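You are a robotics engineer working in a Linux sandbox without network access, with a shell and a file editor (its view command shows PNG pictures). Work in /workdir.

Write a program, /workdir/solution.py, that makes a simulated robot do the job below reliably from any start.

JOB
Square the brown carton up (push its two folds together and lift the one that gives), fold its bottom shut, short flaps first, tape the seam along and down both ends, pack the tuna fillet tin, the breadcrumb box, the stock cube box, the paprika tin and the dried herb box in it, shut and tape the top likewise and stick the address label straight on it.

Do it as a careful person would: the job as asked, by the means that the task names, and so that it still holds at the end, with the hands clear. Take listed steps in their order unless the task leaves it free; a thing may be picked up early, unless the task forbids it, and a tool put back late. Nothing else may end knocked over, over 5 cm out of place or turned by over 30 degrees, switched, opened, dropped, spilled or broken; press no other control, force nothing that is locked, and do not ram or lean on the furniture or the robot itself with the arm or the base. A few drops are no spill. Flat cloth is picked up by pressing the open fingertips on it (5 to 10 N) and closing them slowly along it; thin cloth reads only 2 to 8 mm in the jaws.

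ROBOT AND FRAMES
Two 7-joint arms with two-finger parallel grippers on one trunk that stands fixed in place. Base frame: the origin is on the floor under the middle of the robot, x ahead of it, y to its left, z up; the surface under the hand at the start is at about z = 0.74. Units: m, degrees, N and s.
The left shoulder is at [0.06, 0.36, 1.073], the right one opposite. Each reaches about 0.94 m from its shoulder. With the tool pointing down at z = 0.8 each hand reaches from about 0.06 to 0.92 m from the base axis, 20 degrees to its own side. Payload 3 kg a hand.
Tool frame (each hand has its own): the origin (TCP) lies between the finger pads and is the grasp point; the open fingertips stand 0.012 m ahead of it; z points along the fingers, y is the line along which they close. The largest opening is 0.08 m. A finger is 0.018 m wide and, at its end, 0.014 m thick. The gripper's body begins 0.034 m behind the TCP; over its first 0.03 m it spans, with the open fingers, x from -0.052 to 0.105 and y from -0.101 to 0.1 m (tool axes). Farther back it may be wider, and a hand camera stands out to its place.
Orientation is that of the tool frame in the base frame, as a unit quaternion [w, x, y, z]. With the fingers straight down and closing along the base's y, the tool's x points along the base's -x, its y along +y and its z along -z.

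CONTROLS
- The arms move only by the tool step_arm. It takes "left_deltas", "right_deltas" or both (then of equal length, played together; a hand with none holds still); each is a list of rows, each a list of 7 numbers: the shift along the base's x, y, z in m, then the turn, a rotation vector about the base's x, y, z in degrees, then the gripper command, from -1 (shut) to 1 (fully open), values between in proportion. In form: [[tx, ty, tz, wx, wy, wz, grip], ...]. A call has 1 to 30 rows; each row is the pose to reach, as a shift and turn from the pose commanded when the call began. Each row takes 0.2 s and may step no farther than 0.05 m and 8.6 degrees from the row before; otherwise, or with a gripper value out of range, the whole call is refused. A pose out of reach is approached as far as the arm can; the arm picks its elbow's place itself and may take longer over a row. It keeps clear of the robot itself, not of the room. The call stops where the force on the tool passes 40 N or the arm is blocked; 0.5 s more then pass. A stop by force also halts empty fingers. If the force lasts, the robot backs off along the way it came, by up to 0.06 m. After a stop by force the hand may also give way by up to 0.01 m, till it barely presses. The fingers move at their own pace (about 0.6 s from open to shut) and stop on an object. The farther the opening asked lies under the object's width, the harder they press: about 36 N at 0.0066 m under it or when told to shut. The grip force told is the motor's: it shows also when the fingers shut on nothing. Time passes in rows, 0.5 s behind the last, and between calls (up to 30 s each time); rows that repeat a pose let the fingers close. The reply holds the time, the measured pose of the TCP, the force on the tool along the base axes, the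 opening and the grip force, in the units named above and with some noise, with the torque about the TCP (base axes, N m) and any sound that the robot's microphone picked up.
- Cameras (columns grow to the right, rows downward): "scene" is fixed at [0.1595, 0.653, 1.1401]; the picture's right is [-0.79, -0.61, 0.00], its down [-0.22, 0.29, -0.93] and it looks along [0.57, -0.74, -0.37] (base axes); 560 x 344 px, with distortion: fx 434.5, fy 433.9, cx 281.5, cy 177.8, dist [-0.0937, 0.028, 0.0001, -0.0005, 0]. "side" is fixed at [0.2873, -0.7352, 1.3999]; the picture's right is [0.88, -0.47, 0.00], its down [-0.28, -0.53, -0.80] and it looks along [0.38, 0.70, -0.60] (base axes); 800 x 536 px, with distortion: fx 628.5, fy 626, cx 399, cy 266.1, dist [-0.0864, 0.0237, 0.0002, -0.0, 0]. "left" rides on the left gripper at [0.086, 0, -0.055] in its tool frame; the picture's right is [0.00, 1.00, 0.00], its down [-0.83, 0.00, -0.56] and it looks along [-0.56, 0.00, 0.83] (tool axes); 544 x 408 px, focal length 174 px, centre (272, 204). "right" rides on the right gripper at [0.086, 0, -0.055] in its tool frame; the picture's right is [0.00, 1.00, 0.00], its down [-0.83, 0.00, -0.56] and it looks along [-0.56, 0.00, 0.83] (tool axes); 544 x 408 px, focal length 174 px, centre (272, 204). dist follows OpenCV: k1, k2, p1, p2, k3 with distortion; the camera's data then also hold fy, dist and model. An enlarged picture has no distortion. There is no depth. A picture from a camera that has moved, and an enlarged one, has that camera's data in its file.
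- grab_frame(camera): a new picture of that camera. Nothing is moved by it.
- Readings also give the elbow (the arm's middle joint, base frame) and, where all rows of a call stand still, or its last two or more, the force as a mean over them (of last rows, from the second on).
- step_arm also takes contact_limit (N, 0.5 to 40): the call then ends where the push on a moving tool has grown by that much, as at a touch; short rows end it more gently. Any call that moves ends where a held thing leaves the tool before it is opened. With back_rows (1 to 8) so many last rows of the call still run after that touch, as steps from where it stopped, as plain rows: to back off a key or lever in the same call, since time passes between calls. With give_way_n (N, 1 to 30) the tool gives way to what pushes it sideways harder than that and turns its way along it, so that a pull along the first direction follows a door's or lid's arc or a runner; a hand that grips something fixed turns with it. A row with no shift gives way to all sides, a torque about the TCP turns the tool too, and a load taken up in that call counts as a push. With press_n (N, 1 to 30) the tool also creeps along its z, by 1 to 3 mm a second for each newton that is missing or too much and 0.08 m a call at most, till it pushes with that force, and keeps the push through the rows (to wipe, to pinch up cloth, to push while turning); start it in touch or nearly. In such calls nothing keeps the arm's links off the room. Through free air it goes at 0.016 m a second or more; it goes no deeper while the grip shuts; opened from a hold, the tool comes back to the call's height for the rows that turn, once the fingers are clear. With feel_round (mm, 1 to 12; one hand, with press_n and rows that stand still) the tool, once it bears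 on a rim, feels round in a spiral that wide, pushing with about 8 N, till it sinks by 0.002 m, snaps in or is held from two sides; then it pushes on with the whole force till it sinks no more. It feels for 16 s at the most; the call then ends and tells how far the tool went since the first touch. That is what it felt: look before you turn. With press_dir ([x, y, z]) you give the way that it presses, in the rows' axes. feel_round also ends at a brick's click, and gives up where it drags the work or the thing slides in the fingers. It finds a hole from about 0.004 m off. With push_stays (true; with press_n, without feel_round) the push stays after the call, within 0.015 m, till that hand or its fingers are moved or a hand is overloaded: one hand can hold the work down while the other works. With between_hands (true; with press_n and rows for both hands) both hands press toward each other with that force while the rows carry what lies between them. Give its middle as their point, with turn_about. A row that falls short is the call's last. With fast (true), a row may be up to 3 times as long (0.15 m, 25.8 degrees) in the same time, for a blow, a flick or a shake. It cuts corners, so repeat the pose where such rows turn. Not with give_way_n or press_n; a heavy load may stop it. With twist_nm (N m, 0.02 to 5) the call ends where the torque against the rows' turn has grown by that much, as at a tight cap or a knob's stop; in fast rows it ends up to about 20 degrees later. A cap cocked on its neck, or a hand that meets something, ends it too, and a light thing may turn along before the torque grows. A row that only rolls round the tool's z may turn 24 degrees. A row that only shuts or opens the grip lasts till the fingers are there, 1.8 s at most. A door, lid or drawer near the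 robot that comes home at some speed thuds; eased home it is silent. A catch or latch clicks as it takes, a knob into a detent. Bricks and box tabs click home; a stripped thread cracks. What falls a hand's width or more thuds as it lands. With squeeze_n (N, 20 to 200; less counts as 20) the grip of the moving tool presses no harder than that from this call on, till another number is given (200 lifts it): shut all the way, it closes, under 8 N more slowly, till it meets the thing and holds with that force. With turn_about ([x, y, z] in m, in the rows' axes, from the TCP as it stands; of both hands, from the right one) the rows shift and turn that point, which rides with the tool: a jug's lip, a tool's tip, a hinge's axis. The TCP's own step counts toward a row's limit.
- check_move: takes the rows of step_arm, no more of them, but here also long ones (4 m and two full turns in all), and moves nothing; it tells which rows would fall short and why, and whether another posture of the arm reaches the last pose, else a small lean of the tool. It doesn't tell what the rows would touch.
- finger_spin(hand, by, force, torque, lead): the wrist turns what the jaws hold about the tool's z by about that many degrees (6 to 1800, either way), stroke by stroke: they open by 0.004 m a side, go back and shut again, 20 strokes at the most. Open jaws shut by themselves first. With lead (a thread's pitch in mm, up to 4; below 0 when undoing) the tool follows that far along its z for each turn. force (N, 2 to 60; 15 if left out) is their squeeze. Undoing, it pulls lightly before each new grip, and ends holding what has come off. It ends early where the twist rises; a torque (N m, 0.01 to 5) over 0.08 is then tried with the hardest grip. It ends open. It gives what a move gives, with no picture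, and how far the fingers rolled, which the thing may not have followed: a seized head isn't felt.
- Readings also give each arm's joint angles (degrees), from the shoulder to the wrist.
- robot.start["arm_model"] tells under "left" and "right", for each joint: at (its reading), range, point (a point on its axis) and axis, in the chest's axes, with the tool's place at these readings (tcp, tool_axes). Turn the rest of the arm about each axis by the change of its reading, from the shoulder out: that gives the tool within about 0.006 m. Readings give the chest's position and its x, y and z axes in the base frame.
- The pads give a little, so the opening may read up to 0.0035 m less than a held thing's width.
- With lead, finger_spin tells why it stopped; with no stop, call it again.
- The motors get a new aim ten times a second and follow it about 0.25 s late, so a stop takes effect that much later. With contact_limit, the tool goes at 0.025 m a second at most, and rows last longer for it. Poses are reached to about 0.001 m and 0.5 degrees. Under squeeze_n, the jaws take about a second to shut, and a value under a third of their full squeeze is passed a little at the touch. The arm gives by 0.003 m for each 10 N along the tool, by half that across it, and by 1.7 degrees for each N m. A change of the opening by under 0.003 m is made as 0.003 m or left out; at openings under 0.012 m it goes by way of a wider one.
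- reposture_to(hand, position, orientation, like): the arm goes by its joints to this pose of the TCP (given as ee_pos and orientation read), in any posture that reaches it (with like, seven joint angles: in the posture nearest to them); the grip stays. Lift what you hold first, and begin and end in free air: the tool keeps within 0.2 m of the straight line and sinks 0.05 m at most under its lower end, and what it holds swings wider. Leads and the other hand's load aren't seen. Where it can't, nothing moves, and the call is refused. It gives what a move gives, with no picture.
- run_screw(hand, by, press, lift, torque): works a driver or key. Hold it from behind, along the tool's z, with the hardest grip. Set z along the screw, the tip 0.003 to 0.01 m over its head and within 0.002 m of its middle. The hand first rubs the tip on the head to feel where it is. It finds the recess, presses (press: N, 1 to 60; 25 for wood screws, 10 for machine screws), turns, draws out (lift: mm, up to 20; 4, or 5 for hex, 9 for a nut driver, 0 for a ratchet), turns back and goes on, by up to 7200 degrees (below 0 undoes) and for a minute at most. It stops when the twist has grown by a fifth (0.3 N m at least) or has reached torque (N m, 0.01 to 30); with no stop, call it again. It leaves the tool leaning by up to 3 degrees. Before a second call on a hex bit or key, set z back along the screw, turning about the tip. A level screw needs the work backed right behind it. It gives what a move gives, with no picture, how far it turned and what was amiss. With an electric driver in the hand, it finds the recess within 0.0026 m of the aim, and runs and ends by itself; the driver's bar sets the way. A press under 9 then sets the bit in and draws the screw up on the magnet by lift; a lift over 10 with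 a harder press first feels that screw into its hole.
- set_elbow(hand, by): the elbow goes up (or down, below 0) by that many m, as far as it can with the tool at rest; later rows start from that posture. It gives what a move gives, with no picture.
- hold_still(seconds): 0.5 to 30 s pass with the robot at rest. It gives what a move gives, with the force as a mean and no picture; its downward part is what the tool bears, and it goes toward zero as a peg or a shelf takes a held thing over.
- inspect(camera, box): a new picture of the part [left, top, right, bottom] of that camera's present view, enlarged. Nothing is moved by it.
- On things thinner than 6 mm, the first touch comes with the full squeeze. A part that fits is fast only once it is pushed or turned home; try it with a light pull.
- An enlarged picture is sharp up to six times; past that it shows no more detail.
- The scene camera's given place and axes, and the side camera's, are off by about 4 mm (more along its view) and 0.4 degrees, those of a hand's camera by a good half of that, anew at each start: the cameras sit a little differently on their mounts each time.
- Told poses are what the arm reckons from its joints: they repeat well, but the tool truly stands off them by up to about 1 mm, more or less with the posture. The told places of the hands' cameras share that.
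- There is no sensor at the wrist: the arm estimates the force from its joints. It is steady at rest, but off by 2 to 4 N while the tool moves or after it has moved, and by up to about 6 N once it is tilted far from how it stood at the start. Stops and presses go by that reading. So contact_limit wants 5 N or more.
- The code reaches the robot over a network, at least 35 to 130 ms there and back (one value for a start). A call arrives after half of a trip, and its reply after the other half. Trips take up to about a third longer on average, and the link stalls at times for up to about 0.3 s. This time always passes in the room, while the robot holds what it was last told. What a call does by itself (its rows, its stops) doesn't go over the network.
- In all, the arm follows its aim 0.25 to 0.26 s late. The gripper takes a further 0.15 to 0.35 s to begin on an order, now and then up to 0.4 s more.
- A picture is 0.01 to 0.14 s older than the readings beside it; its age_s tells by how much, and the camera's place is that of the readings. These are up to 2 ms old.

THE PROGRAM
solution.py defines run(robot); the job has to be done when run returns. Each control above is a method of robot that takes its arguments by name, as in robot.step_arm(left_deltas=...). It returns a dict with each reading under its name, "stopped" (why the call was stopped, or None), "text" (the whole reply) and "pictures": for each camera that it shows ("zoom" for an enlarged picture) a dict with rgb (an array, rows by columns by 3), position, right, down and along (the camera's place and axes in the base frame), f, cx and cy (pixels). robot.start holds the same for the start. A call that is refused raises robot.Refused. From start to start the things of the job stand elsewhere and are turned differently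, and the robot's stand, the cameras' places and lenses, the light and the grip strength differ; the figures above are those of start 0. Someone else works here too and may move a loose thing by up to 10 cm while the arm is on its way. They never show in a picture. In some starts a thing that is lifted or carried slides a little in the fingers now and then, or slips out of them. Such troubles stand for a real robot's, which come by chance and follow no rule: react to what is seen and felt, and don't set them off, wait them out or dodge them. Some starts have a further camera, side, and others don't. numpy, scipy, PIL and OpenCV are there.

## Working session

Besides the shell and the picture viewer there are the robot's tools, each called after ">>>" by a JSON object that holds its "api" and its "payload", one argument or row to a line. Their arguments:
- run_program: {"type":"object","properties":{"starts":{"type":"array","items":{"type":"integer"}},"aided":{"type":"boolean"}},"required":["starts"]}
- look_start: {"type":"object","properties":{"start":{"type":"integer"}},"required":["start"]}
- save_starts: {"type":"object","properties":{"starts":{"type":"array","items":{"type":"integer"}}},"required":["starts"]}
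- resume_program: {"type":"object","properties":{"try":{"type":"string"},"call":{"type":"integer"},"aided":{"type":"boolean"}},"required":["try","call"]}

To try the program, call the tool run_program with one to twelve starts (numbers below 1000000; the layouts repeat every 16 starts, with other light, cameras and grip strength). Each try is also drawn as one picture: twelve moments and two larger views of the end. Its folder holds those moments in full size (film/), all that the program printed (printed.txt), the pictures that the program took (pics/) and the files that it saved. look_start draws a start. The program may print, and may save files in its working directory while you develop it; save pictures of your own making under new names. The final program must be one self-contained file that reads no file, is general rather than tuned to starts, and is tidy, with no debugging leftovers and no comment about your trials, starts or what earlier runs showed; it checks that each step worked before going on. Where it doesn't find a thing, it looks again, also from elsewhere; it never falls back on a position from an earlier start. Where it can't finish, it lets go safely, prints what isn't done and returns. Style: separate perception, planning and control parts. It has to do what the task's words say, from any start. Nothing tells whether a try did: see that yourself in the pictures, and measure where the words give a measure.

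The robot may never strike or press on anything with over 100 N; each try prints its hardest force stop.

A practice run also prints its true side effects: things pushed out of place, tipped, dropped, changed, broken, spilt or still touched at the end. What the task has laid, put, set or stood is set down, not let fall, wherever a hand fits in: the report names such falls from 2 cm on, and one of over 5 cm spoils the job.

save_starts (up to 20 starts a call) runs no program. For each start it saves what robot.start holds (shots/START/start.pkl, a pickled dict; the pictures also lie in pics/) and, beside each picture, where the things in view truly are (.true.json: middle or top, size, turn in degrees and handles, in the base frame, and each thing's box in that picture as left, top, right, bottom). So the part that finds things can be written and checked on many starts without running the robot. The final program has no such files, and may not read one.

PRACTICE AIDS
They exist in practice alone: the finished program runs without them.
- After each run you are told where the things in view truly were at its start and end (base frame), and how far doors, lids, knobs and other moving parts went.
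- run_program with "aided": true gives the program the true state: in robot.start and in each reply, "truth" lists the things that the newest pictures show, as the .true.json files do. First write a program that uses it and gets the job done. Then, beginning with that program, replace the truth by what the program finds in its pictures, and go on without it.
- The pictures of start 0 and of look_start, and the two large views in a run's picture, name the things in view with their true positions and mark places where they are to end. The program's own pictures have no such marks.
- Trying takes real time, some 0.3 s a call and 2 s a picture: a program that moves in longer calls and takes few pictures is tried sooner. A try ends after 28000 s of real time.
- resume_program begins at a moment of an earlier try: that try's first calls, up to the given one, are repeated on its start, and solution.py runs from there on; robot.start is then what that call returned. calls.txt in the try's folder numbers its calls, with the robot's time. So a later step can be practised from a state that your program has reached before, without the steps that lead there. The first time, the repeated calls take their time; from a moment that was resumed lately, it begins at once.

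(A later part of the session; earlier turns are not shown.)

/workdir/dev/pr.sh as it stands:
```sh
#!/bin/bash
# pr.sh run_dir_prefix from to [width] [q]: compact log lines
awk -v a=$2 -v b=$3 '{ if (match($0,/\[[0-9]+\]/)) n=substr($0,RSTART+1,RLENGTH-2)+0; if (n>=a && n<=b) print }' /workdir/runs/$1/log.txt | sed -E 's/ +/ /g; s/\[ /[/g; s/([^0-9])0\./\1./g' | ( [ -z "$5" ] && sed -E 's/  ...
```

```bash
cd /workdir; grep -rh "broke the call" runs/*/printed.txt runs/*/log.txt 2>/dev/null | sort | uniq -c | head; for d in runs/09[4-7]_start* runs/088_start*; do n=$(grep -c hold_still $d/calls.txt); [ "$n" -gt 0 ] && echo $d $n $(grep hold_still $d/calls.txt | head -12 | cut -d' ' -f1 | tr '\n' ' ') $(grep "^== 14" $d/log.txt | cut -c30-); done; tail -22 runs/097_start151/log.txt | cut -c1-200; tail -5 runs/097_start151/calls.txt
```

```text
      1 Could not stick the label on: a move was refused: the controller broke the call off; the robot may have moved.
      1 [477] Could not stick the label on: a move was refused: the controller broke the call off; the robot may have moved.
runs/094_start147 1 491 rton [478] t=994.0 real 1476
runs/097_start148 5 563 564 565 566 568 rton [550] t=1140.9 real 1706
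runs/097_start149 3 483 486 487 rton [470] t=960.0 real 1435
  [454] let_go L p[0.722 0.095 0.914] F[ 1  1 -2] o0 g17 q-27,47,51,104,-146,21,24 
  [455] let_go L p[0.64 0.62 1.08] F[-1  1  2] o0 g16 q-79,30,67,96,-29,74,-46 
  [456] let_go L p[0.64  0.619 1.081] F[-1 -1  0] o0 g17 q-9,16,-17,97,5,68,-67 
  [457] locate L p[ 0.638 -0.117  1.11 ] F[0 0 0] o80 g0 q26,30,14,75,9,63,-56 R p[ 0.639 -0.458  1.11 ] F[1 0 0] o80 g0 q-7,9,-9,102,21,76,-112 
  [460] locate L p[ 0.638 -0.019  1.11 ] F[-1  0  0] o80 g0 q17,19,14,92,15,60,-66 
   LOCATE [460] seen (0.6386,-0.2885) yaw 2.0 skew 87.7 flaps [90 85 90 90] s0.76 | true None
  [461] label_on_lid L p[0.64  0.621 1.08 ] F[0 0 1] o80 g0 q-10,16,-16,97,5,68,-67 
  [462] label_on_lid R p[ 0.639 -0.288  1.05 ] F[-2  0  0] o80 g0 q10,7,-4,112,1,61,6 
  [464] label_on_lid R p[ 0.589 -0.288  1.05 ] F[ 0 -2 -2] o80 g0 q11,-1,-3,123,0,58,7 
  [466] lay_label R p[ 0.641 -0.62   1.08 ] F[ 0  0 -1] o80 g0 q-10,16,-16,97,4,68,-67 
  [467] search L p[0.68  0.071 1.05 ] F[ 0 -1  0] o80 g0 q24,25,1,87,-1,68,26 
  [469] take_label L p[0.716 0.097 0.887] F[ 0  2 -2] o25 g0 q-31,54,55,106,-151,24,22 
  [470] take_label L p[0.753 0.083 0.829] F[2 2 0] o25 g0 q-24,65,51,93,-154,23,20 
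  [471] take_label L p[0.79  0.068 0.828] F[0 1 0] o25 g0 q-18,69,48,82,-148,19,14 
  [472] take_label L p[0.792 0.068 0.833] F[4 0 6] o1 g23 q-18,69,48,82,-150,19,15 
  [473] take_label L p[0.698 0.106 0.928] F[ 1  1 -1] o0 g23 q-34,46,57,111,-147,22,23 
  [474] lay_label L p[ 0.607 -0.259  0.976] F[ 1  0 -1] o0 g23 q24,60,54,69,-95,69,4 
  [475] lay_label L p[ 0.594 -0.259  0.869] F[2 3 4] o0 g24 q24,69,52,66,-93,65,4 
  [476] lay_label L p[ 0.594 -0.259  0.869] F[0 1 0] o12 g0 q24,69,52,66,-93,65,4 
  [477] lay_label L p[ 0.563 -0.26   0.868] F[ 1  1 -2] o12 g0 q24,66,52,72,-92,66,8 
  [478] lay_label L p[ 0.504 -0.262  0.917] F[ 0  2 -1] o12 g0 q21,58,57,83,-89,70,13 
Could not lay the label on the carton: a pose was not reached.grep: runs/097_start151/calls.txt: No such file or directory
bash: [: : integer expected
tail: cannot open 'runs/097_start151/calls.txt' for reading: No such file or directory
```

```bash
cd /workdir; for s in 097_start149 094_start147 097_start150; do echo "--- $s"; sed -n '/^== 14/,$p' runs/$s/log.txt | cut -c1-170; done; for d in runs/09[4-7]_start* runs/088_start*; do echo $d $(grep "^== 1[345]" $d/log.txt | sed 's/.*real//' | tr '\n' ' '); done
```

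```text
--- 097_start149
== 14 lay the label on the carton [470] t=960.0 real 1435
  [471] search L p[0.681 0.071 1.051] F[ 1 -1  0] o80 g0 q16,26,12,86,-5,68,28 
  [473] take_label L p[0.671 0.14  0.888] F[ 2  3 -1] o25 g0 q-44,52,62,120,-154,31,23 
  [474] take_label L p[0.709 0.127 0.829] F[ 2  2 -1] o25 g0 q-36,62,56,108,-158,31,22 
  [475] take_label L p[0.746 0.114 0.829] F[ 1  4 -1] o25 g0 q-31,65,54,99,-155,28,18 
  [476] take_label L p[0.748 0.114 0.834] F[5 1 9] o0 g32 q-31,65,55,99,-156,28,19 
  [477] take_label L p[0.652 0.147 0.928] F[ 2  3 -1] o0 g32 q-49,44,66,124,-150,29,24 
  [478] lay_label L p[ 0.608 -0.261  0.977] F[ 0  3 -1] o0 g32 q22,62,58,69,-99,71,3 
  [479] lay_label L p[ 0.596 -0.26   0.868] F[ 2  2 -1] o0 g32 q22,73,58,66,-98,68,3 
  [480] lay_label L p[ 0.595 -0.26   0.868] F[ 1  2 -1] o12 g0 q22,72,58,66,-98,68,3 
  [481] lay_label L p[ 0.565 -0.261  0.868] F[ 1  2 -1] o12 g0 q21,70,58,72,-98,69,8 
  [482] lay_label L p[ 0.505 -0.262  0.918] F[ 1  1 -2] o12 g0 q19,62,63,83,-95,74,12 
Could not lay the label on the carton: a pose was not reached.
  [485] let_go L p[0.64 0.62 1.08] F[2 1 0] o12 g0 q-85,62,95,93,-62,93,-30 
  [486] let_go L p[0.64 0.62 1.08] F[2 0 0] o12 g0 q-8,16,-18,98,5,67,-67 
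Could not lay the label on the carton: a pose was not reached.
  [491] let_go R p[ 0.639 -0.62   1.08 ] F[ 1 -2 -1] o80 g0 q-22,15,-2,98,1,67,-65 
  [492] locate L p[ 0.638 -0.119  1.111] F[1 1 0] o80 g0 q24,31,17,74,8,64,-55 R p[ 0.638 -0.459  1.111] F[ 0  0 -2] o80 g0 q-22,8,7,102,19,76,-111 
  [495] locate L p[ 0.638 -0.02   1.11 ] F[2 0 1] o80 g0 q15,19,17,92,14,60,-65 
   LOCATE [495] seen (0.6382,-0.2895) yaw 1.4 skew 88.4 flaps [90 90 90 90] s0.82 | true None
  [496] label_on_lid L p[0.64 0.62 1.08] F[ 2 -1  0] o80 g0 q-15,15,-10,98,3,68,-66 
  [497] label_on_lid R p[ 0.638 -0.289  1.05 ] F[ 1 -2 -1] o80 g0 q-4,7,11,113,-1,60,8 
== 15 press the label down [498] t=1037.8 real 6342
  [499] press_label R p[ 0.677 -0.258  0.859] F[ 2 -1 -1] o30 g0 q0,30,9,110,-7,40,13 
  [500] press_label R p[ 0.677 -0.258  0.849] F[-3 -2  5] o30 g0 q0,31,9,110,-8,39,13 
  [501] press_label R p[ 0.637 -0.259  0.859] F[ 0 -2  0] o30 g0 q0,25,10,120,-7,36,13 
  [502] press_label R p[ 0.637 -0.259  0.85 ] F[-3 -2  6] o30 g0 q0,26,10,119,-7,35,13 
  [503] press_label R p[ 0.598 -0.261  0.859] F[ 1 -1 -1] o30 g0 q0,20,10,128,-6,33,14 
  [504] press_label R p[ 0.598 -0.261  0.85 ] F[-1 -3  5] o30 g0 q0,21,10,128,-7,32,14 
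  [505] label_on_lid R p[ 0.638 -0.29   1.05 ] F[-1 -1  0] o80 g0 q-2,7,10,113,-1,60,8 
  [507] let_go R p[ 0.64 -0.62  1.08] F[ 2 -1  1] o80 g0 q-22,15,-2,98,1,68,-64 
FINISHED 507

--- 094_start147
== 14 lay the label on the carton [478] t=994.0 real 1476
  [479] search L p[0.68  0.069 1.05 ] F[0 0 0] o80 g0 q15,26,13,87,-6,68,28 
  [481] take_label L p[0.721 0.035 0.889] F[0 0 0] o25 g0 q32,38,-2,99,-99,35,38 
  [482] take_label L p[0.759 0.044 0.829] F[ 1  1 -1] o25 g0 q30,49,-3,89,-101,33,40 
  [483] take_label L p[0.798 0.053 0.829] F[1 0 0] o25 g0 q27,54,-3,80,-98,31,34 
  [484] take_label L p[0.801 0.054 0.834] F[2 1 5] o0 g25 q27,54,-3,80,-98,31,35 
  [485] take_label L p[0.701 0.031 0.929] F[ 1  0 -2] o0 g25 q33,31,-2,104,-96,36,35 
  [486] lay_label L p[ 0.607 -0.259  0.977] F[ 1 -1  0] o0 g25 q44,48,14,70,-64,51,0 
  [487] lay_label L p[ 0.593 -0.258  0.868] F[ 1 -2  0] o0 g25 q43,57,16,68,-60,47,-1 
  [488] lay_label L p[ 0.593 -0.258  0.868] F[ 0 -1  0] o12 g0 q43,57,16,68,-60,47,-1 
  [489] lay_label L p[ 0.563 -0.26   0.868] F[2 0 0] o12 g0 q44,53,15,74,-61,46,3 
  [490] lay_label L p[ 0.502 -0.26   0.918] F[ 0 -1 -1] o12 g0 q45,43,19,85,-61,50,8 
Could not lay the label on the carton: a pose was not reached.
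  [493] let_go L p[0.639 0.62  1.08 ] F[ 1  0 -1] o12 g0 q-10,15,-15,98,4,68,-67 
  [494] locate L p[ 0.637 -0.119  1.11 ] F[1 0 0] o79 g0 q25,31,16,75,8,64,-55 R p[ 0.637 -0.458  1.11 ] F[1 1 0] o80 g0 q-19,8,4,103,20,75,-112 
  [497] locate L p[ 0.636 -0.02   1.11 ] F[ 0 -1 -2] o79 g0 q16,19,16,92,14,60,-66 
   LOCATE [497] seen (0.6364,-0.2903) yaw 0.6 skew 89.2 flaps [90 90 90 90] s0.79 | true None
  [498] label_on_lid L p[0.64 0.62 1.08] F[ 1 -2 -1] o79 g0 q-14,15,-11,97,3,68,-66 
  [499] label_on_lid R p[ 0.637 -0.289  1.05 ] F[-1  2  0] o80 g0 q-1,7,9,113,-2,60,8 
== 15 press the label down [500] t=1053.7 real 4353
  [501] press_label R p[ 0.676 -0.259  0.858] F[0 2 0] o30 g0 q2,30,8,110,-6,40,13 
  [502] press_label R p[ 0.676 -0.259  0.849] F[-3  1  9] o30 g0 q2,31,7,111,-6,39,13 
  [503] press_label R p[ 0.636 -0.259  0.859] F[0 1 0] o30 g0 q2,24,8,120,-6,36,13 
  [504] press_label R p[ 0.636 -0.259  0.85 ] F[-3  1  9] o30 g0 q2,26,8,120,-6,35,13 
  [505] press_label R p[ 0.596 -0.26   0.858] F[1 2 0] o30 g0 q2,19,8,128,-5,33,14 
  [506] press_label R p[ 0.596 -0.26   0.849] F[-4  0  9] o30 g0 q2,20,8,128,-6,32,14 
  [507] label_on_lid R p[ 0.637 -0.29   1.05 ] F[1 2 1] o80 g0 q0,7,8,113,-1,60,7 
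  [509] let_go R p[ 0.64  -0.619  1.08 ] F[ 0  2 -1] o80 g0 q-20,15,-4,98,1,67,-65 
FINISHED 509

--- 097_start150
== 14 lay the label on the carton [489] t=992.8 real 1536
  [490] search L p[0.68 0.07 1.05] F[0 0 1] o80 g0 q16,26,12,87,-6,68,28 
  [492] take_label L p[0.699 0.042 0.889] F[-2  0  0] o25 g0 q32,35,-1,105,-103,35,42 
  [493] take_label L p[0.738 0.05  0.829] F[-2  1  0] o25 g0 q30,46,-2,94,-106,34,45 
  [494] take_label L p[0.776 0.059 0.829] F[-3  2 -1] o25 g0 q27,51,-2,86,-104,31,40 
  [495] take_label L p[0.778 0.059 0.835] F[-1  2  8] o0 g39 q27,50,-2,86,-105,31,40 
  [496] take_label L p[0.679 0.038 0.928] F[-2  1 -2] o0 g39 q32,28,0,110,-100,36,39 
  [497] lay_label L p[ 0.608 -0.262  0.977] F[0 2 0] o0 g39 q44,49,15,69,-65,52,1 
  [498] lay_label L p[ 0.595 -0.263  0.87 ] F[1 0 4] o0 g38 q43,58,16,67,-61,48,0 
  [499] lay_label L p[ 0.594 -0.263  0.868] F[-1  0  0] o12 g0 q43,58,16,67,-60,48,0 
  [500] lay_label L p[ 0.564 -0.264  0.868] F[-1  0 -1] o12 g0 q44,54,16,73,-62,48,4 
  [501] lay_label L p[ 0.504 -0.265  0.917] F[-1  1  0] o12 g0 q46,44,18,84,-60,50,8 
  [502] label_on_lid L p[0.64 0.62 1.08] F[1 1 0] o12 g0 q-11,15,-14,98,4,67,-67 
  [503] label_on_lid R p[ 0.639 -0.291  1.05 ] F[ 1 -1  1] o80 g0 q2,7,4,113,-1,60,7 
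== 15 press the label down [504] t=1039.0 real 1611
  [505] press_label R p[ 0.678 -0.261  0.858] F[0 0 2] o30 g0 q5,30,4,111,-3,40,10 
  [506] press_label R p[ 0.678 -0.261  0.85 ] F[-2 -2  9] o30 g0 q5,31,4,110,-3,39,10 
  [507] press_label R p[ 0.638 -0.262  0.859] F[ 1 -1  1] o30 g0 q5,24,5,120,-3,36,11 
  [508] press_label R p[ 0.638 -0.262  0.849] F[-1  0  9] o30 g0 q5,25,4,120,-3,35,11 
  [509] press_label R p[ 0.598 -0.263  0.859] F[1 0 1] o30 g0 q5,19,5,128,-3,32,11 
  [510] press_label R p[ 0.598 -0.263  0.849] F[-2 -2  9] o30 g0 q5,20,5,128,-3,31,11 
  [511] label_on_lid R p[ 0.638 -0.292  1.05 ] F[0 0 2] o80 g0 q3,7,4,113,-1,60,7 
  [513] let_go R p[ 0.64  -0.619  1.08 ] F[ 0 -1  2] o80 g0 q-18,15,-7,98,2,67,-65 
FINISHED 513

runs/094_start136
runs/094_start137 1064 1452 1512
runs/094_start138 1039 1408 1470
runs/094_start139 1138 1495 1547
runs/094_start140 1322 1693 1774
runs/094_start141 1040 1438 1493
runs/094_start142 1086 1467 1524
runs/094_start143 1189 1564 1618
runs/094_start144 987 1356 1417
runs/094_start145 1082 1466 1530
runs/094_start146
runs/094_start147 1100 1476 4353
runs/095_start136
runs/096_start146
runs/097_start148 1261 1706
runs/097_start149 1009 1435 6342
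runs/097_start150 1107 1536 1611
runs/097_start151 1026 1473
runs/097_start152 1015
runs/097_start153 1004 1427 1496
runs/097_start154 1003 1441 1503
runs/097_start155 1161 1598 1664
runs/097_start156
runs/097_start157 1104 1545 1615
runs/097_start158 1097 1539 1618
runs/097_start159 1055 1466 1525
runs/088_start124 1355 1755 1809
runs/088_start125 1035 1430 1490
runs/088_start126 1096 1470 1533
runs/088_start127 1126 1500 1653
runs/088_start128 1045 1437 1502
runs/088_start129 1022 1426 1580
runs/088_start130 1112 1495 1564
runs/088_start131 1176 1562 1630
runs/088_start132 1084 1479 1545
runs/088_start133 1070 1451 1519
runs/088_start134 1165 1556 1622
runs/088_start135 1262 1660 1718
```

```bash
cd /workdir; for s in 094_start147 097_start149 097_start148 097_start151 097_start150; do echo "--- $s"; ls -l --time-style=full-iso runs/$s/state1[345].pkl runs/$s/data.pkl runs/$s/log.txt 2>/dev/null| awk '{print $7,$9}'; done; ls runs/097_start151; cat runs/097_start149/printed.txt | tail -30 | cut -c1-250; sed -n '478,510p' runs/097_start149/calls.txt | tr '\n' ';'
```

```text
--- 094_start147
21:45:24.582044331 runs/094_start147/data.pkl
21:45:24.582044331 runs/094_start147/log.txt
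20:47:12.855156259 runs/094_start147/state13.pkl
20:53:28.575982386 runs/094_start147/state14.pkl
21:41:26.136227529 runs/094_start147/state15.pkl
--- 097_start149
00:20:40.794489705 runs/097_start149/data.pkl
00:20:40.794489705 runs/097_start149/log.txt
22:51:19.703882522 runs/097_start149/state13.pkl
22:58:26.055627465 runs/097_start149/state14.pkl
00:20:13.584022791 runs/097_start149/state15.pkl
--- 097_start148
00:36:54.678536262 runs/097_start148/data.pkl
00:36:54.678536262 runs/097_start148/log.txt
22:55:32.907052994 runs/097_start148/state13.pkl
23:02:57.740935777 runs/097_start148/state14.pkl
--- 097_start151
23:19:49.054965630 runs/097_start151/log.txt
22:49:45.150117416 runs/097_start151/state13.pkl
22:57:12.070250256 runs/097_start151/state14.pkl
--- 097_start150
22:59:51.346257871 runs/097_start150/data.pkl
22:59:51.346257871 runs/097_start150/log.txt
22:51:07.967164523 runs/097_start150/state13.pkl
22:58:16.379769787 runs/097_start150/state14.pkl
22:59:31.130256904 runs/097_start150/state15.pkl
log.txt
pics
printed.txt
solution.py
state0.pkl
state1.pkl
state10.pkl
state11.pkl
state12.pkl
state13.pkl
state14.pkl
state2.pkl
state3.pkl
state4.pkl
state5.pkl
state6.pkl
state7.pkl
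state8.pkl
state9.pkl
[484] Could not lay the label on the carton: a pose was not reached.
[488] Could not lay the label on the carton: a pose was not reached.
[507] FINISHED 507
478 985.3 s step_arm;479 991.9 s step_arm;480 993.8 s step_arm;481 996.3 s step_arm;482 998.5 s step_arm;483 1003.5 s hold_still;484 1006.7 s step_arm;485 1010.6 s reposture_to;486 1016.0 s hold_still;487 1021.0 s hold_still;488 1023.8 s step_arm;489 1027.5 s step_arm;490 1027.5 s inspect;491 1027.6 s inspect;492 1029.3 s step_arm;493 1033.8 s step_arm;494 1037.8 s step_arm;495 1037.8 s inspect;496 1039.8 s step_arm;497 1041.3 s step_arm;498 1042.5 s step_arm;499 1044.0 s step_arm;500 1045.3 s step_arm;501 1046.9 s step_arm;502 1049.7 s step_arm;503 1049.8 s inspect;504 1052.5 s step_arm;
```

```bash
cd /workdir; dev/pr.sh 097_start156 108 205 170
```

```text
 [108] lay_tape R p[.611 -.538 .948] F[0 -1 -5] o22 g20 
 [109] lay_tape R p[.635 -.503 .956] F[-4 -3 -5] o22 g20 
 find_seat [110] [9.698 -.002 .002]
 [111] lay_tape R p[.801 -.339 1.051] F[-2 -1 -5] o22 g20 
 find_seat [112] [9.251 -.002 . ]
 [113] roll R p[.793 -.339 1.049] F[-2 -1 -5] o22 g20 
 [114] roll R p[.786 -.34 1.049] F[0 -2 -5] o22 g20 
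 [115] roll R p[.784 -.339 1.049] F[-2 -2 -7] o22 g20 
 [116] roll R p[.782 -.339 1.049] F[-1 -2 -7] o22 g20 
 [117] roll R p[.78 -.339 1.049] F[0 -2 -7] o22 g20 
 [118] roll R p[.778 -.339 1.049] F[1 -2 -6] o22 g20 
 [119] roll R p[.777 -.339 1.048] F[3 -2 -6] o22 g19 
 [120] roll R p[.774 -.339 1.049] F[2 -2 -4] o22 g20 
 [121] roll R p[.773 -.339 1.05 ] F[1 -1 -5] o22 g20 
 [122] roll R p[.771 -.34 1.048] F[2 -1 -6] o22 g20 
 [123] roll R p[.769 -.339 1.049] F[2 -1 -5] o22 g20 
 [124] roll R p[.767 -.34 1.049] F[2 0 -5] o23 g20 
Trying again: the tape does not take.
 find_seat [125] [9.521 -.002 .002]
 [126] skim R p[.608 -.569 .878] F[0 -1 -4] o22 g20 heard: rip, snap 
 [127] skim R p[.609 -.569 .795] F[0 -1 -5] o22 g20 
 find_seat [128] [17.021 -. .019]
 [129] skim R p[.714 -.697 .796] F[-1 0 -6] o22 g20 
 [130] put_gun_down R p[.715 -.698 .773] F[-1 1 3] o22 g20 
 [131] put_gun_down R p[.714 -.697 .774] F[0 -1 -2] o50 g0 
 [132] put_gun_down R p[.714 -.697 1.05 ] F[0 -1 -1] o50 g0 
 [133] seal L p[.566 -.334 .925] F[-4 -3 11] o60 g0 
 [134] locate R p[.637 -.51 1.11 ] F[-2 -2 -2] o80 g0 
 [136] locate R p[.637 -.51 1.11 ] F[-2 -2 -2] o80 g0 
 LOCATE [137] seen (.5980,-.3550) yaw -26.9 skew 87.0 flaps [90 90 90 90] s.82 | true None
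 [138] search R p[.661 -.66 1.05 ] F[1 0 -1] o80 g0 
 find_gun [139] Gun(hub=array([.782, -.648, .79 ]), yaw=np.float64(19.648377691009223))
 [140] take_gun R p[.714 -.699 .922] F[1 0 0] o50 g0 
 find_gun [141] Gun(hub=array([.782, -.646, .79 ]), yaw=np.float64(19.88724074442802))
 [142] take_gun R p[.723 -.694 .816] F[-1 0 -1] o50 g0 
 [143] take_gun R p[.722 -.695 .772] F[0 0 -1] o50 g0 
 [144] take_gun R p[.722 -.694 .771] F[2 -1 -1] o22 g20 
 [145] take_gun R p[.722 -.694 .797] F[-1 -3 -7] o22 g20 
 [146] lay_tape R p[.611 -.551 .95 ] F[0 -2 -5] o22 g20 
 [147] lay_tape R p[.521 -.498 .956] F[-2 -1 -6] o22 g20 
 find_seat [148] [9.655 -.003 .003]
 [149] lay_tape R p[.745 -.429 1.052] F[-3 -3 -6] o22 g20 
 find_seat [150] [9.619 -.003 .001]
 [151] roll R p[.738 -.425 1.05 ] F[-1 -2 -6] o22 g20 
 [152] roll R p[.73 -.422 1.05 ] F[-1 -2 -6] o22 g20 
 [153] roll R p[.729 -.421 1.051] F[-2 -2 -6] o22 g20 
 [154] roll R p[.727 -.42 1.05 ] F[-3 -2 -7] o22 g20 
 [155] roll R p[.725 -.419 1.05 ] F[-1 -1 -6] o22 g20 
 [156] roll R p[.724 -.419 1.051] F[1 -3 -4] o22 g20 
 [157] roll R p[.722 -.418 1.051] F[0 -3 -5] o22 g20 
 [158] roll R p[.72 -.417 1.051] F[0 -3 -5] o22 g20 
 [159] roll R p[.718 -.416 1.05 ] F[2 -3 -5] o22 g20 
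 [160] roll R p[.717 -.416 1.05 ] F[2 -3 -5] o22 g20 
 [161] roll R p[.715 -.414 1.051] F[2 -3 -5] o23 g20 
 [162] roll R p[.714 -.414 1.051] F[2 -3 -7] o23 g20 
Trying again: the tape does not take.
 find_seat [163] [9.043 -.004 . ]
 [164] skim R p[.61 -.584 .866] F[1 -2 -4] o22 g21 
 [165] skim R p[.611 -.585 .793] F[0 0 -3] o22 g20 
 find_seat [166] [16.181 -.001 .015]
 [167] skim R p[.717 -.695 .794] F[-1 0 -6] o22 g20 
 [168] put_gun_down R p[.718 -.695 .773] F[0 0 -3] o22 g20 stopped in row 7 (right hand): the force on the tool changed by as much as was asked; the 
 [169] put_gun_down R p[.718 -.695 .772] F[0 -1 0] o50 g0 
 [170] put_gun_down R p[.717 -.696 1.049] F[1 -2 -1] o50 g0 
 [171] seal L p[.567 -.333 .925] F[-1 -2 12] o60 g0 
 [172] locate R p[.599 -.525 1.111] F[0 -2 -2] o80 g0 
 LOCATE [173] seen (.5954,-.3560) yaw -30.1 skew 87.9 flaps [90 90 90 90] s.79 | true None
 [174] search R p[.661 -.66 1.05 ] F[0 -1 -2] o80 g0 
 find_gun [175] Gun(hub=array([.78 , -.647, .79 ]), yaw=np.float64(19.794705898605407))
 [176] take_gun R p[.711 -.699 .921] F[0 -2 -1] o50 g0 
 find_gun [177] Gun(hub=array([.78 , -.646, .79 ]), yaw=np.float64(20.097030963447242))
 [178] take_gun R p[.721 -.694 .817] F[0 -2 0] o50 g0 
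 [179] take_gun R p[.721 -.694 .771] F[1 -2 -2] o50 g0 
 [180] take_gun R p[.721 -.694 .771] F[1 -1 -3] o22 g20 
 [181] take_gun R p[.722 -.695 .797] F[-1 -2 -3] o22 g20 
 [182] lay_tape R p[.611 -.553 .95 ] F[-1 -3 -5] o22 g20 
 [183] lay_tape R p[.511 -.495 .956] F[-2 -4 -7] o22 g20 
 find_seat [184] [9.257 -.002 .004]
 [185] lay_tape R p[.738 -.438 1.053] F[-3 -3 -6] o22 g20 
 find_seat [186] [8.663 -.003 . ]
 [187] roll R p[.732 -.434 1.048] F[-3 -2 -6] o22 g20 
 [188] roll R p[.725 -.43 1.049] F[-2 -2 -5] o22 g21 
 [189] roll R p[.723 -.429 1.049] F[-2 -2 -4] o22 g20 
 [190] roll R p[.721 -.428 1.048] F[-3 -1 -5] o22 g20 
 [191] roll R p[.72 -.427 1.048] F[-1 -2 -5] o22 g20 
 [192] roll R p[.718 -.427 1.049] F[-1 -5 -6] o22 g20 
 [193] roll R p[.718 -.425 1.048] F[1 -4 -7] o22 g19 
 [194] roll R p[.716 -.425 1.049] F[1 -3 -6] o22 g20 
 [195] roll R p[.714 -.424 1.049] F[2 -2 -7] o22 g20 
 [196] roll R p[.712 -.423 1.048] F[2 -3 -5] o22 g20 
 [197] roll R p[.71 -.421 1.048] F[1 -3 -7] o23 g20 
 [198] roll R p[.709 -.421 1.049] F[0 -3 -6] o23 g20 
Trying again: the tape does not take.
 find_seat [199] [8.474 -.003 . ]
 [200] skim R p[.61 -.586 .875] F[1 -1 -4] o22 g20 
 [201] skim R p[.611 -.586 .794] F[-1 -2 -2] o22 g20 
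 find_seat [202] [15.885 -.002 .01 ]
 [203] skim R p[.724 -.694 .794] F[1 -1 -6] o22 g20 
 [204] put_gun_down R p[.724 -.695 .772] F[-1 -2 2] o22 g20 
 [205] put_gun_down R p[.724 -.695 .772] F[0 -1 -2] o50 g0 
```

```bash
cd /workdir; dev/pr.sh 097_start156 88 108 190; sed -n '/^class Gun\|^Gun/,/^def seam_is/p' src/b_perception.py | head -170; grep -n "GRIP_FROM\|ROLLER\|HANDLE\|GUN_TOP\|ROLL " src/a_geometry.py
```

```text
 [88] fold_long_flap L p[.644 -.301 .928] F[2 0 5] o60 g0 
 [89] shut_long_flaps R p[.637 -.522 1.04 ] F[0 -1 -2] o80 g0 
 [90] fold_long_flap R p[.679 -.536 1.053] F[0 -2 -1] o60 g0 
 [91] fold_long_flap R p[.685 -.48 .936] F[0 -2 -2] o60 g0 
 [92] fold_long_flap R p[.686 -.367 .928] F[0 -6 4] o60 g0 
 [93] shut_long_flaps R p[.687 -.366 .926] F[-2 -7 10] o60 g0 
 [94] shut_long_flaps L p[.568 -.331 .928] F[2 0 3] o60 g1 
 [95] shut_long_flaps L p[.568 -.332 .925] F[1 1 9] o60 g1 
 [96] shut_long_flaps R p[.685 -.525 1.02 ] F[-1 -1 -2] o60 g0 
 [97] locate R p[.646 -.507 1.097] F[1 -1 -1] o80 g0 
 [98] locate R p[.64 -.504 1.11 ] F[-1 0 -1] o80 g0 
 LOCATE [99] seen (.6371,-.3401) yaw .6 skew 88.9 flaps [90 90 90 90] s.92 | true None
 [100] search R p[.66 -.661 1.051] F[0 -1 0] o80 g0 
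 find_gun [101] Gun(hub=array([.792, -.646, .79 ]), yaw=np.float64(18.360739657135817))
 [102] take_gun R p[.722 -.696 .922] F[0 -2 1] o50 g0 
 find_gun [103] Gun(hub=array([.793, -.644, .79 ]), yaw=np.float64(18.556932793290805))
 [104] take_gun R p[.733 -.692 .816] F[0 -1 0] o50 g0 
 [105] take_gun R p[.732 -.691 .772] F[-1 -2 -1] o50 g0 
 [106] take_gun R p[.732 -.691 .772] F[0 -3 0] o22 g20 
 [107] take_gun R p[.732 -.691 .796] F[0 -1 -5] o22 g20 
 [108] lay_tape R p[.611 -.538 .948] F[0 -1 -5] o22 g20 
Gun = namedtuple("Gun", "hub yaw")
Seat = namedtuple("Seat", "sag sink slide")     # how far the gun has turned, and slid along the fingers and its handle


def find_mat(view):
    """The middle of the cutting mat, roughly."""
    cell = 0.005
    points = grid(np.arange(0.3, 1.1, cell), np.arange(-0.9, 0.5, cell), MAT)
    cover = cv2.boxFilter(view.share("mat", points), -1, tuple(round(side / cell) for side in MAT_SIZE[::-1]),
                          borderType=cv2.BORDER_CONSTANT)
    return points[cover >= 0.99 * cover.max()].mean(axis=0) if cover.max() > 0.12 else None


def find_card(view, mat):
    """The instruction card behind the mat, by its pale margin."""
    def rim(inset):
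        half = CARD_WIDTH / 2 - inset
        return np.array([[0, y * half, inset] for y in np.linspace(-1, 1, 25)]
                        + [[0, y * half, z] for y in (-1, 1) for z in np.linspace(0.02, 0.1, 6)])

    pale = view.mask("grey") & (view.brightness > 0.45)
    feet = grid(mat[0] + np.arange(0.17, 0.34, 0.004), mat[1] + np.arange(-0.1, 0.1, 0.008), TABLE).reshape(-1, 1, 3)
    found = []
    for yaw in range(-14, 15, 2):
        inner, outer = (view.sample(pale, view.pixels(feet + rim(inset) @ Card(None, yaw).axes.T)).mean(axis=1)
                        for inset in (0.008, -0.008))
        found.append((np.max(inner - outer), Card(feet[np.argmax(inner - outer), 0], yaw)))
    contrast, card = max(found, key=lambda item: item[0])
    return card if contrast > 0.3 else None


def calibrate_mounts(views, hands, mat):
    """How each hand's camera sits on its mount, from how the views disagree about the mat; and the mat's middle."""
    def mounts_of(values):
        return dict(zip(HANDS, values[5:].reshape(2, 6)))

    def strokes_of(values):
        strokes = rectangle_strokes(at_height(values, MAT - 0.001), values[2], values[3:5], 40)
        return [view.pixels(strokes, mounts_of(values)[hand]) for view, hand in zip(views, hands)]

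    values, _ = fit_edges(views, [np.clip(view.greener, 0, 0.6) for view in views], strokes_of,
                          np.r_[mat[:2], 0, MAT_SIZE, np.zeros(12)],
                          [0.03, 0.03, 2, 0.0015, 0.0015] + [0.002, 0.002, 0.003, 0.2, 0.2, 0.2] * 2,
                          (14, 10, 6, 4, 3, 2, 2), 0.15)
    return mounts_of(values), at_height(values, MAT)


def packet_outlines(view, name, vivid):
    """The outlines in a picture that could be the packet of this name."""
    length, width, height = GOODS[name]
    for outline in view.outlines(PACKAGING[name], 60, vivid):
        middle = view.on_plane(outline.mean(axis=0), TABLE + height / 2)
        area = cv2.contourArea(outline.astype(np.float32)) / view.scale(middle) ** 2
        inside = view.inside(outline)
        coloured = view.mask(PACKAGING[name])[inside]
        if 0.4 < area / (length * width) < 5 and middle[0] < BACK_EDGE and view.shows(outline, 2).all() \
                and coloured.mean() > 0.25 and np.mean(coloured | view.white[inside]) > 0.6 \
                and np.median(view.brightness[inside]) > 0.22:
            surround = view.covered(Box(middle, 0, (0.14, 0.14, height))) & ~inside
            if middle[0] < CARD_ROW or view.mask("grey")[surround].mean() < 0.35:       # else a drawing on a card
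                yield outline


def find_good(view, name, thorough=False):
    """The packet of this name on the bench; a thorough search also finds it tipped over or on top of something."""
    length, width, height = flat = GOODS[name]
    on_side, on_end = (length, height, width), (width, height, length)
    # How it may lie: its size, how far it may be raised, how much of its sides may not show, and how unlikely that is.
    guesses = [(flat, 0, 0.3, 0), (flat, 0, 0.7, 0), (on_side, 0, 0.9, 0.001), (on_end, 0, 0.7, 0.002),
               (flat, 0.03, 0.7, 0.0015), (on_side, 0.03, 0.7, 0.002)]
    best, least = None, 0.0045
    for vivid in (0, 0.06, 0.16):       # a neighbour's dull hue can run into the packet's
        for outline in packet_outlines(view, name, vivid):
            for size, raised, shaded, penalty in guesses if thorough else guesses[:1]:
                box, misfit = fit_box(view, outline, size, raised, shaded)
                misfit += penalty + 0.0007 * bool(vivid)
                if misfit < least:
                    best, least = box, misfit
                if misfit < 0.002:
                    break
        if least < 0.003:
            break
    return best


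def find_gun(view):
    """The tape gun on the bench, by the red hub of its roll and its red handle."""
    cell = 0.004
    points = grid(np.arange(0.45, 1.0, cell), np.arange(-1.0, 0.3, cell), GUN_TOP)
    radii = np.hypot(*np.mgrid[-12:13, -12:13]) * cell
    disc, ring = radii < HUB - cell, (radii > HUB + cell) & (radii < ROLL - cell)
    likeness = cv2.filter2D(view.sample(view.deep_red, view.pixels(points)), -1, disc / disc.sum() - ring / ring.sum())
    if likeness.max() < 0.8:
        return None
    angles = np.arange(0, 360, 10)[:, None] + [0, 1]
    rim = np.stack([cos(angles), sin(angles), 0 * angles], axis=-1) * HUB
    values, _ = fit_edges([view], [view.greener], lambda v: [view.pixels(at_height(v, GUN_TOP) + rim)],
                          points[likeness > 0.97 * likeness.max()].mean(axis=0)[:2], (0.01, 0.01), (8, 4, 3), 0.08)
    hub = at_height(values, GUN_TOP)
    handle = grid(np.linspace(-0.055, 0.035, 19), np.linspace(-0.014, 0.014, 15), 0) + HANDLE_FROM_HUB
    yaws = np.arange(-135, 135, 0.5)
    cover = view.sample(view.deep_red, view.pixels(np.array([hub + handle @ rotation(Z, yaw).T for yaw in yaws]))).mean(axis=(1, 2))
    if cover.max() < 0.4:
        return None
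    return Gun(hub, np.average(yaws, weights=np.maximum(cover - 0.6 * cover.max(), 0)))


def find_seat(view, tool):
    """How the gun sits in the hand that took this picture, by the edges and ends of its handle."""
    red = cv2.GaussianBlur(morph(view.deep_red, cv2.MORPH_CLOSE, 15).astype(np.float32), (0, 0), 1)
    edges = np.array([[[x + step, side * 0.0105, -0.008] for step in (0, 0.001)]
                      for side in (-1, 1) for x in np.linspace(0.02, 0.088, 30)])
    stations = np.arange(-0.055, 0.09, 0.0005)

    def pixels_of(points, values):
        held = points @ (rotation(Y, values[0]) @ rotation(Z, values[3])).T + [0, values[2], values[1]]
        return view.pixels(tool.point + held @ tool.frame.T)

    def along_handle(image, values):
        return view.sample(image, pixels_of(grid(stations, np.linspace(-0.004, 0.004, 7), -0.0105), values)).mean(axis=1)

    shown = stations[along_handle(red, np.zeros(4)) > 0.5]
    if len(shown) < 20:
        return None
    if shown.max() < 0.08:
        return Seat(0, 0, HANDLE_ENDS[1] - shown.max())
    values, support = fit_edges([view], [red], lambda v: [pixels_of(edges, v)], np.zeros(4), (8, 0.01, 0.003, 4),
                                (40, 25, 12, 6, 3), 0.4)
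    leafy = along_handle(view.leafy, values)[stations < 0.01]
    front = stations[5 + np.argmax(leafy[:-10] - leafy[10:])]
    return Seat(*values[:2], max(HANDLE_ENDS[0] - front, 0)) if support > 0.6 else None


def find_label(view, z):
    """The address label, lying level at this height; its yaw points away from the robot."""
    def strokes_of(values):
        return [view.pixels(rectangle_strokes(at_height(values, z), values[2], LABEL))]

    for outline in hulls(morph(morph(view.white, cv2.MORPH_CLOSE, 7), cv2.MORPH_OPEN, 15), 400):
        corners = cv2.boxPoints(cv2.minAreaRect(view.on_plane(outline, z)[:, :2].astype(np.float32) * 1000)) / 1000
        short, long = sorted(np.diff(corners[:3], axis=0), key=np.linalg.norm)
        if abs(np.linalg.norm(long) - LABEL[0]) < 0.02 and abs(np.linalg.norm(short) - LABEL[1]) < 0.02:
            values, support = fit_edges([view], [view.tone], strokes_of, [*corners.mean(axis=0), yaw_of(long)],
                                        (0.01, 0.01, 10), (8, 4, 3), 0.06)
            label = Box(at_height(values, z), wrap(values[2], 180), (*LABEL, 0.001))
            rims = [view.pixels(rectangle_strokes(label.centre, label.yaw, np.add(LABEL, grown))) for grown in (-0.008, 0.016)]
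            within, beyond = (view.sample(view.white, rim).mean() for rim in rims)
            if support > 0.6 and within > 0.7 and beyond < 0.2 and view.shows(rims[1]).all():
                return label
    return None


class Clutter:
    """Whatever else stands on the bench. Its height is not seen, so wide things count as tall."""
    CELL = 0.004

    def __init__(self, mat):
        self.points = grid(np.arange(0.52, 0.98, self.CELL), mat[1] + np.arange(0.05, 0.75, self.CELL), TABLE)
        self.taken = np.zeros(self.points.shape[:2], bool)
        self.gap = np.ones(self.taken.shape)

    def update(self, view, known):
        """Take in the part of the bench that this view shows, leaving out the known boxes."""
        patterned = cv2.morphologyEx(view.brightness, cv2.MORPH_GRADIENT, np.ones((3, 3))) > 0.12 * view.brightness
        other = morph((view.unlike["brown"] > 0.07) | (view.brightness < 0.24) | patterned, cv2.MORPH_OPEN, 3)
        for box in known:
            other &= ~view.covered(replace(box, size=tuple(np.add(box.size, 0.016))))
        other = morph(other, cv2.MORPH_CLOSE, 9)
        levels = [view.pixels(self.points + Z * height) for height in (0.01, 0.025)]
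        taken = np.all([view.sample(other, pixels) > 0.5 for pixels in levels], axis=0)
47:ROLL, HUB, ROLLER = 0.054, 0.0368, 0.012        # radii on the tape gun
48:GUN_TOP = TABLE + 0.050                         # the gun lies on its side
49:GRIP_FROM_HUB = np.array([-0.073, -0.025, -0.019])
50:HANDLE_FROM_HUB = np.array([-0.128, -0.025, -0.021])
51:HANDLE_ENDS = (-0.012, 0.120)                   # along the tool's x, when it is held
52:ROLLER_FROM_GRIP = np.array([0.1765, -0.036, -0.003])
```

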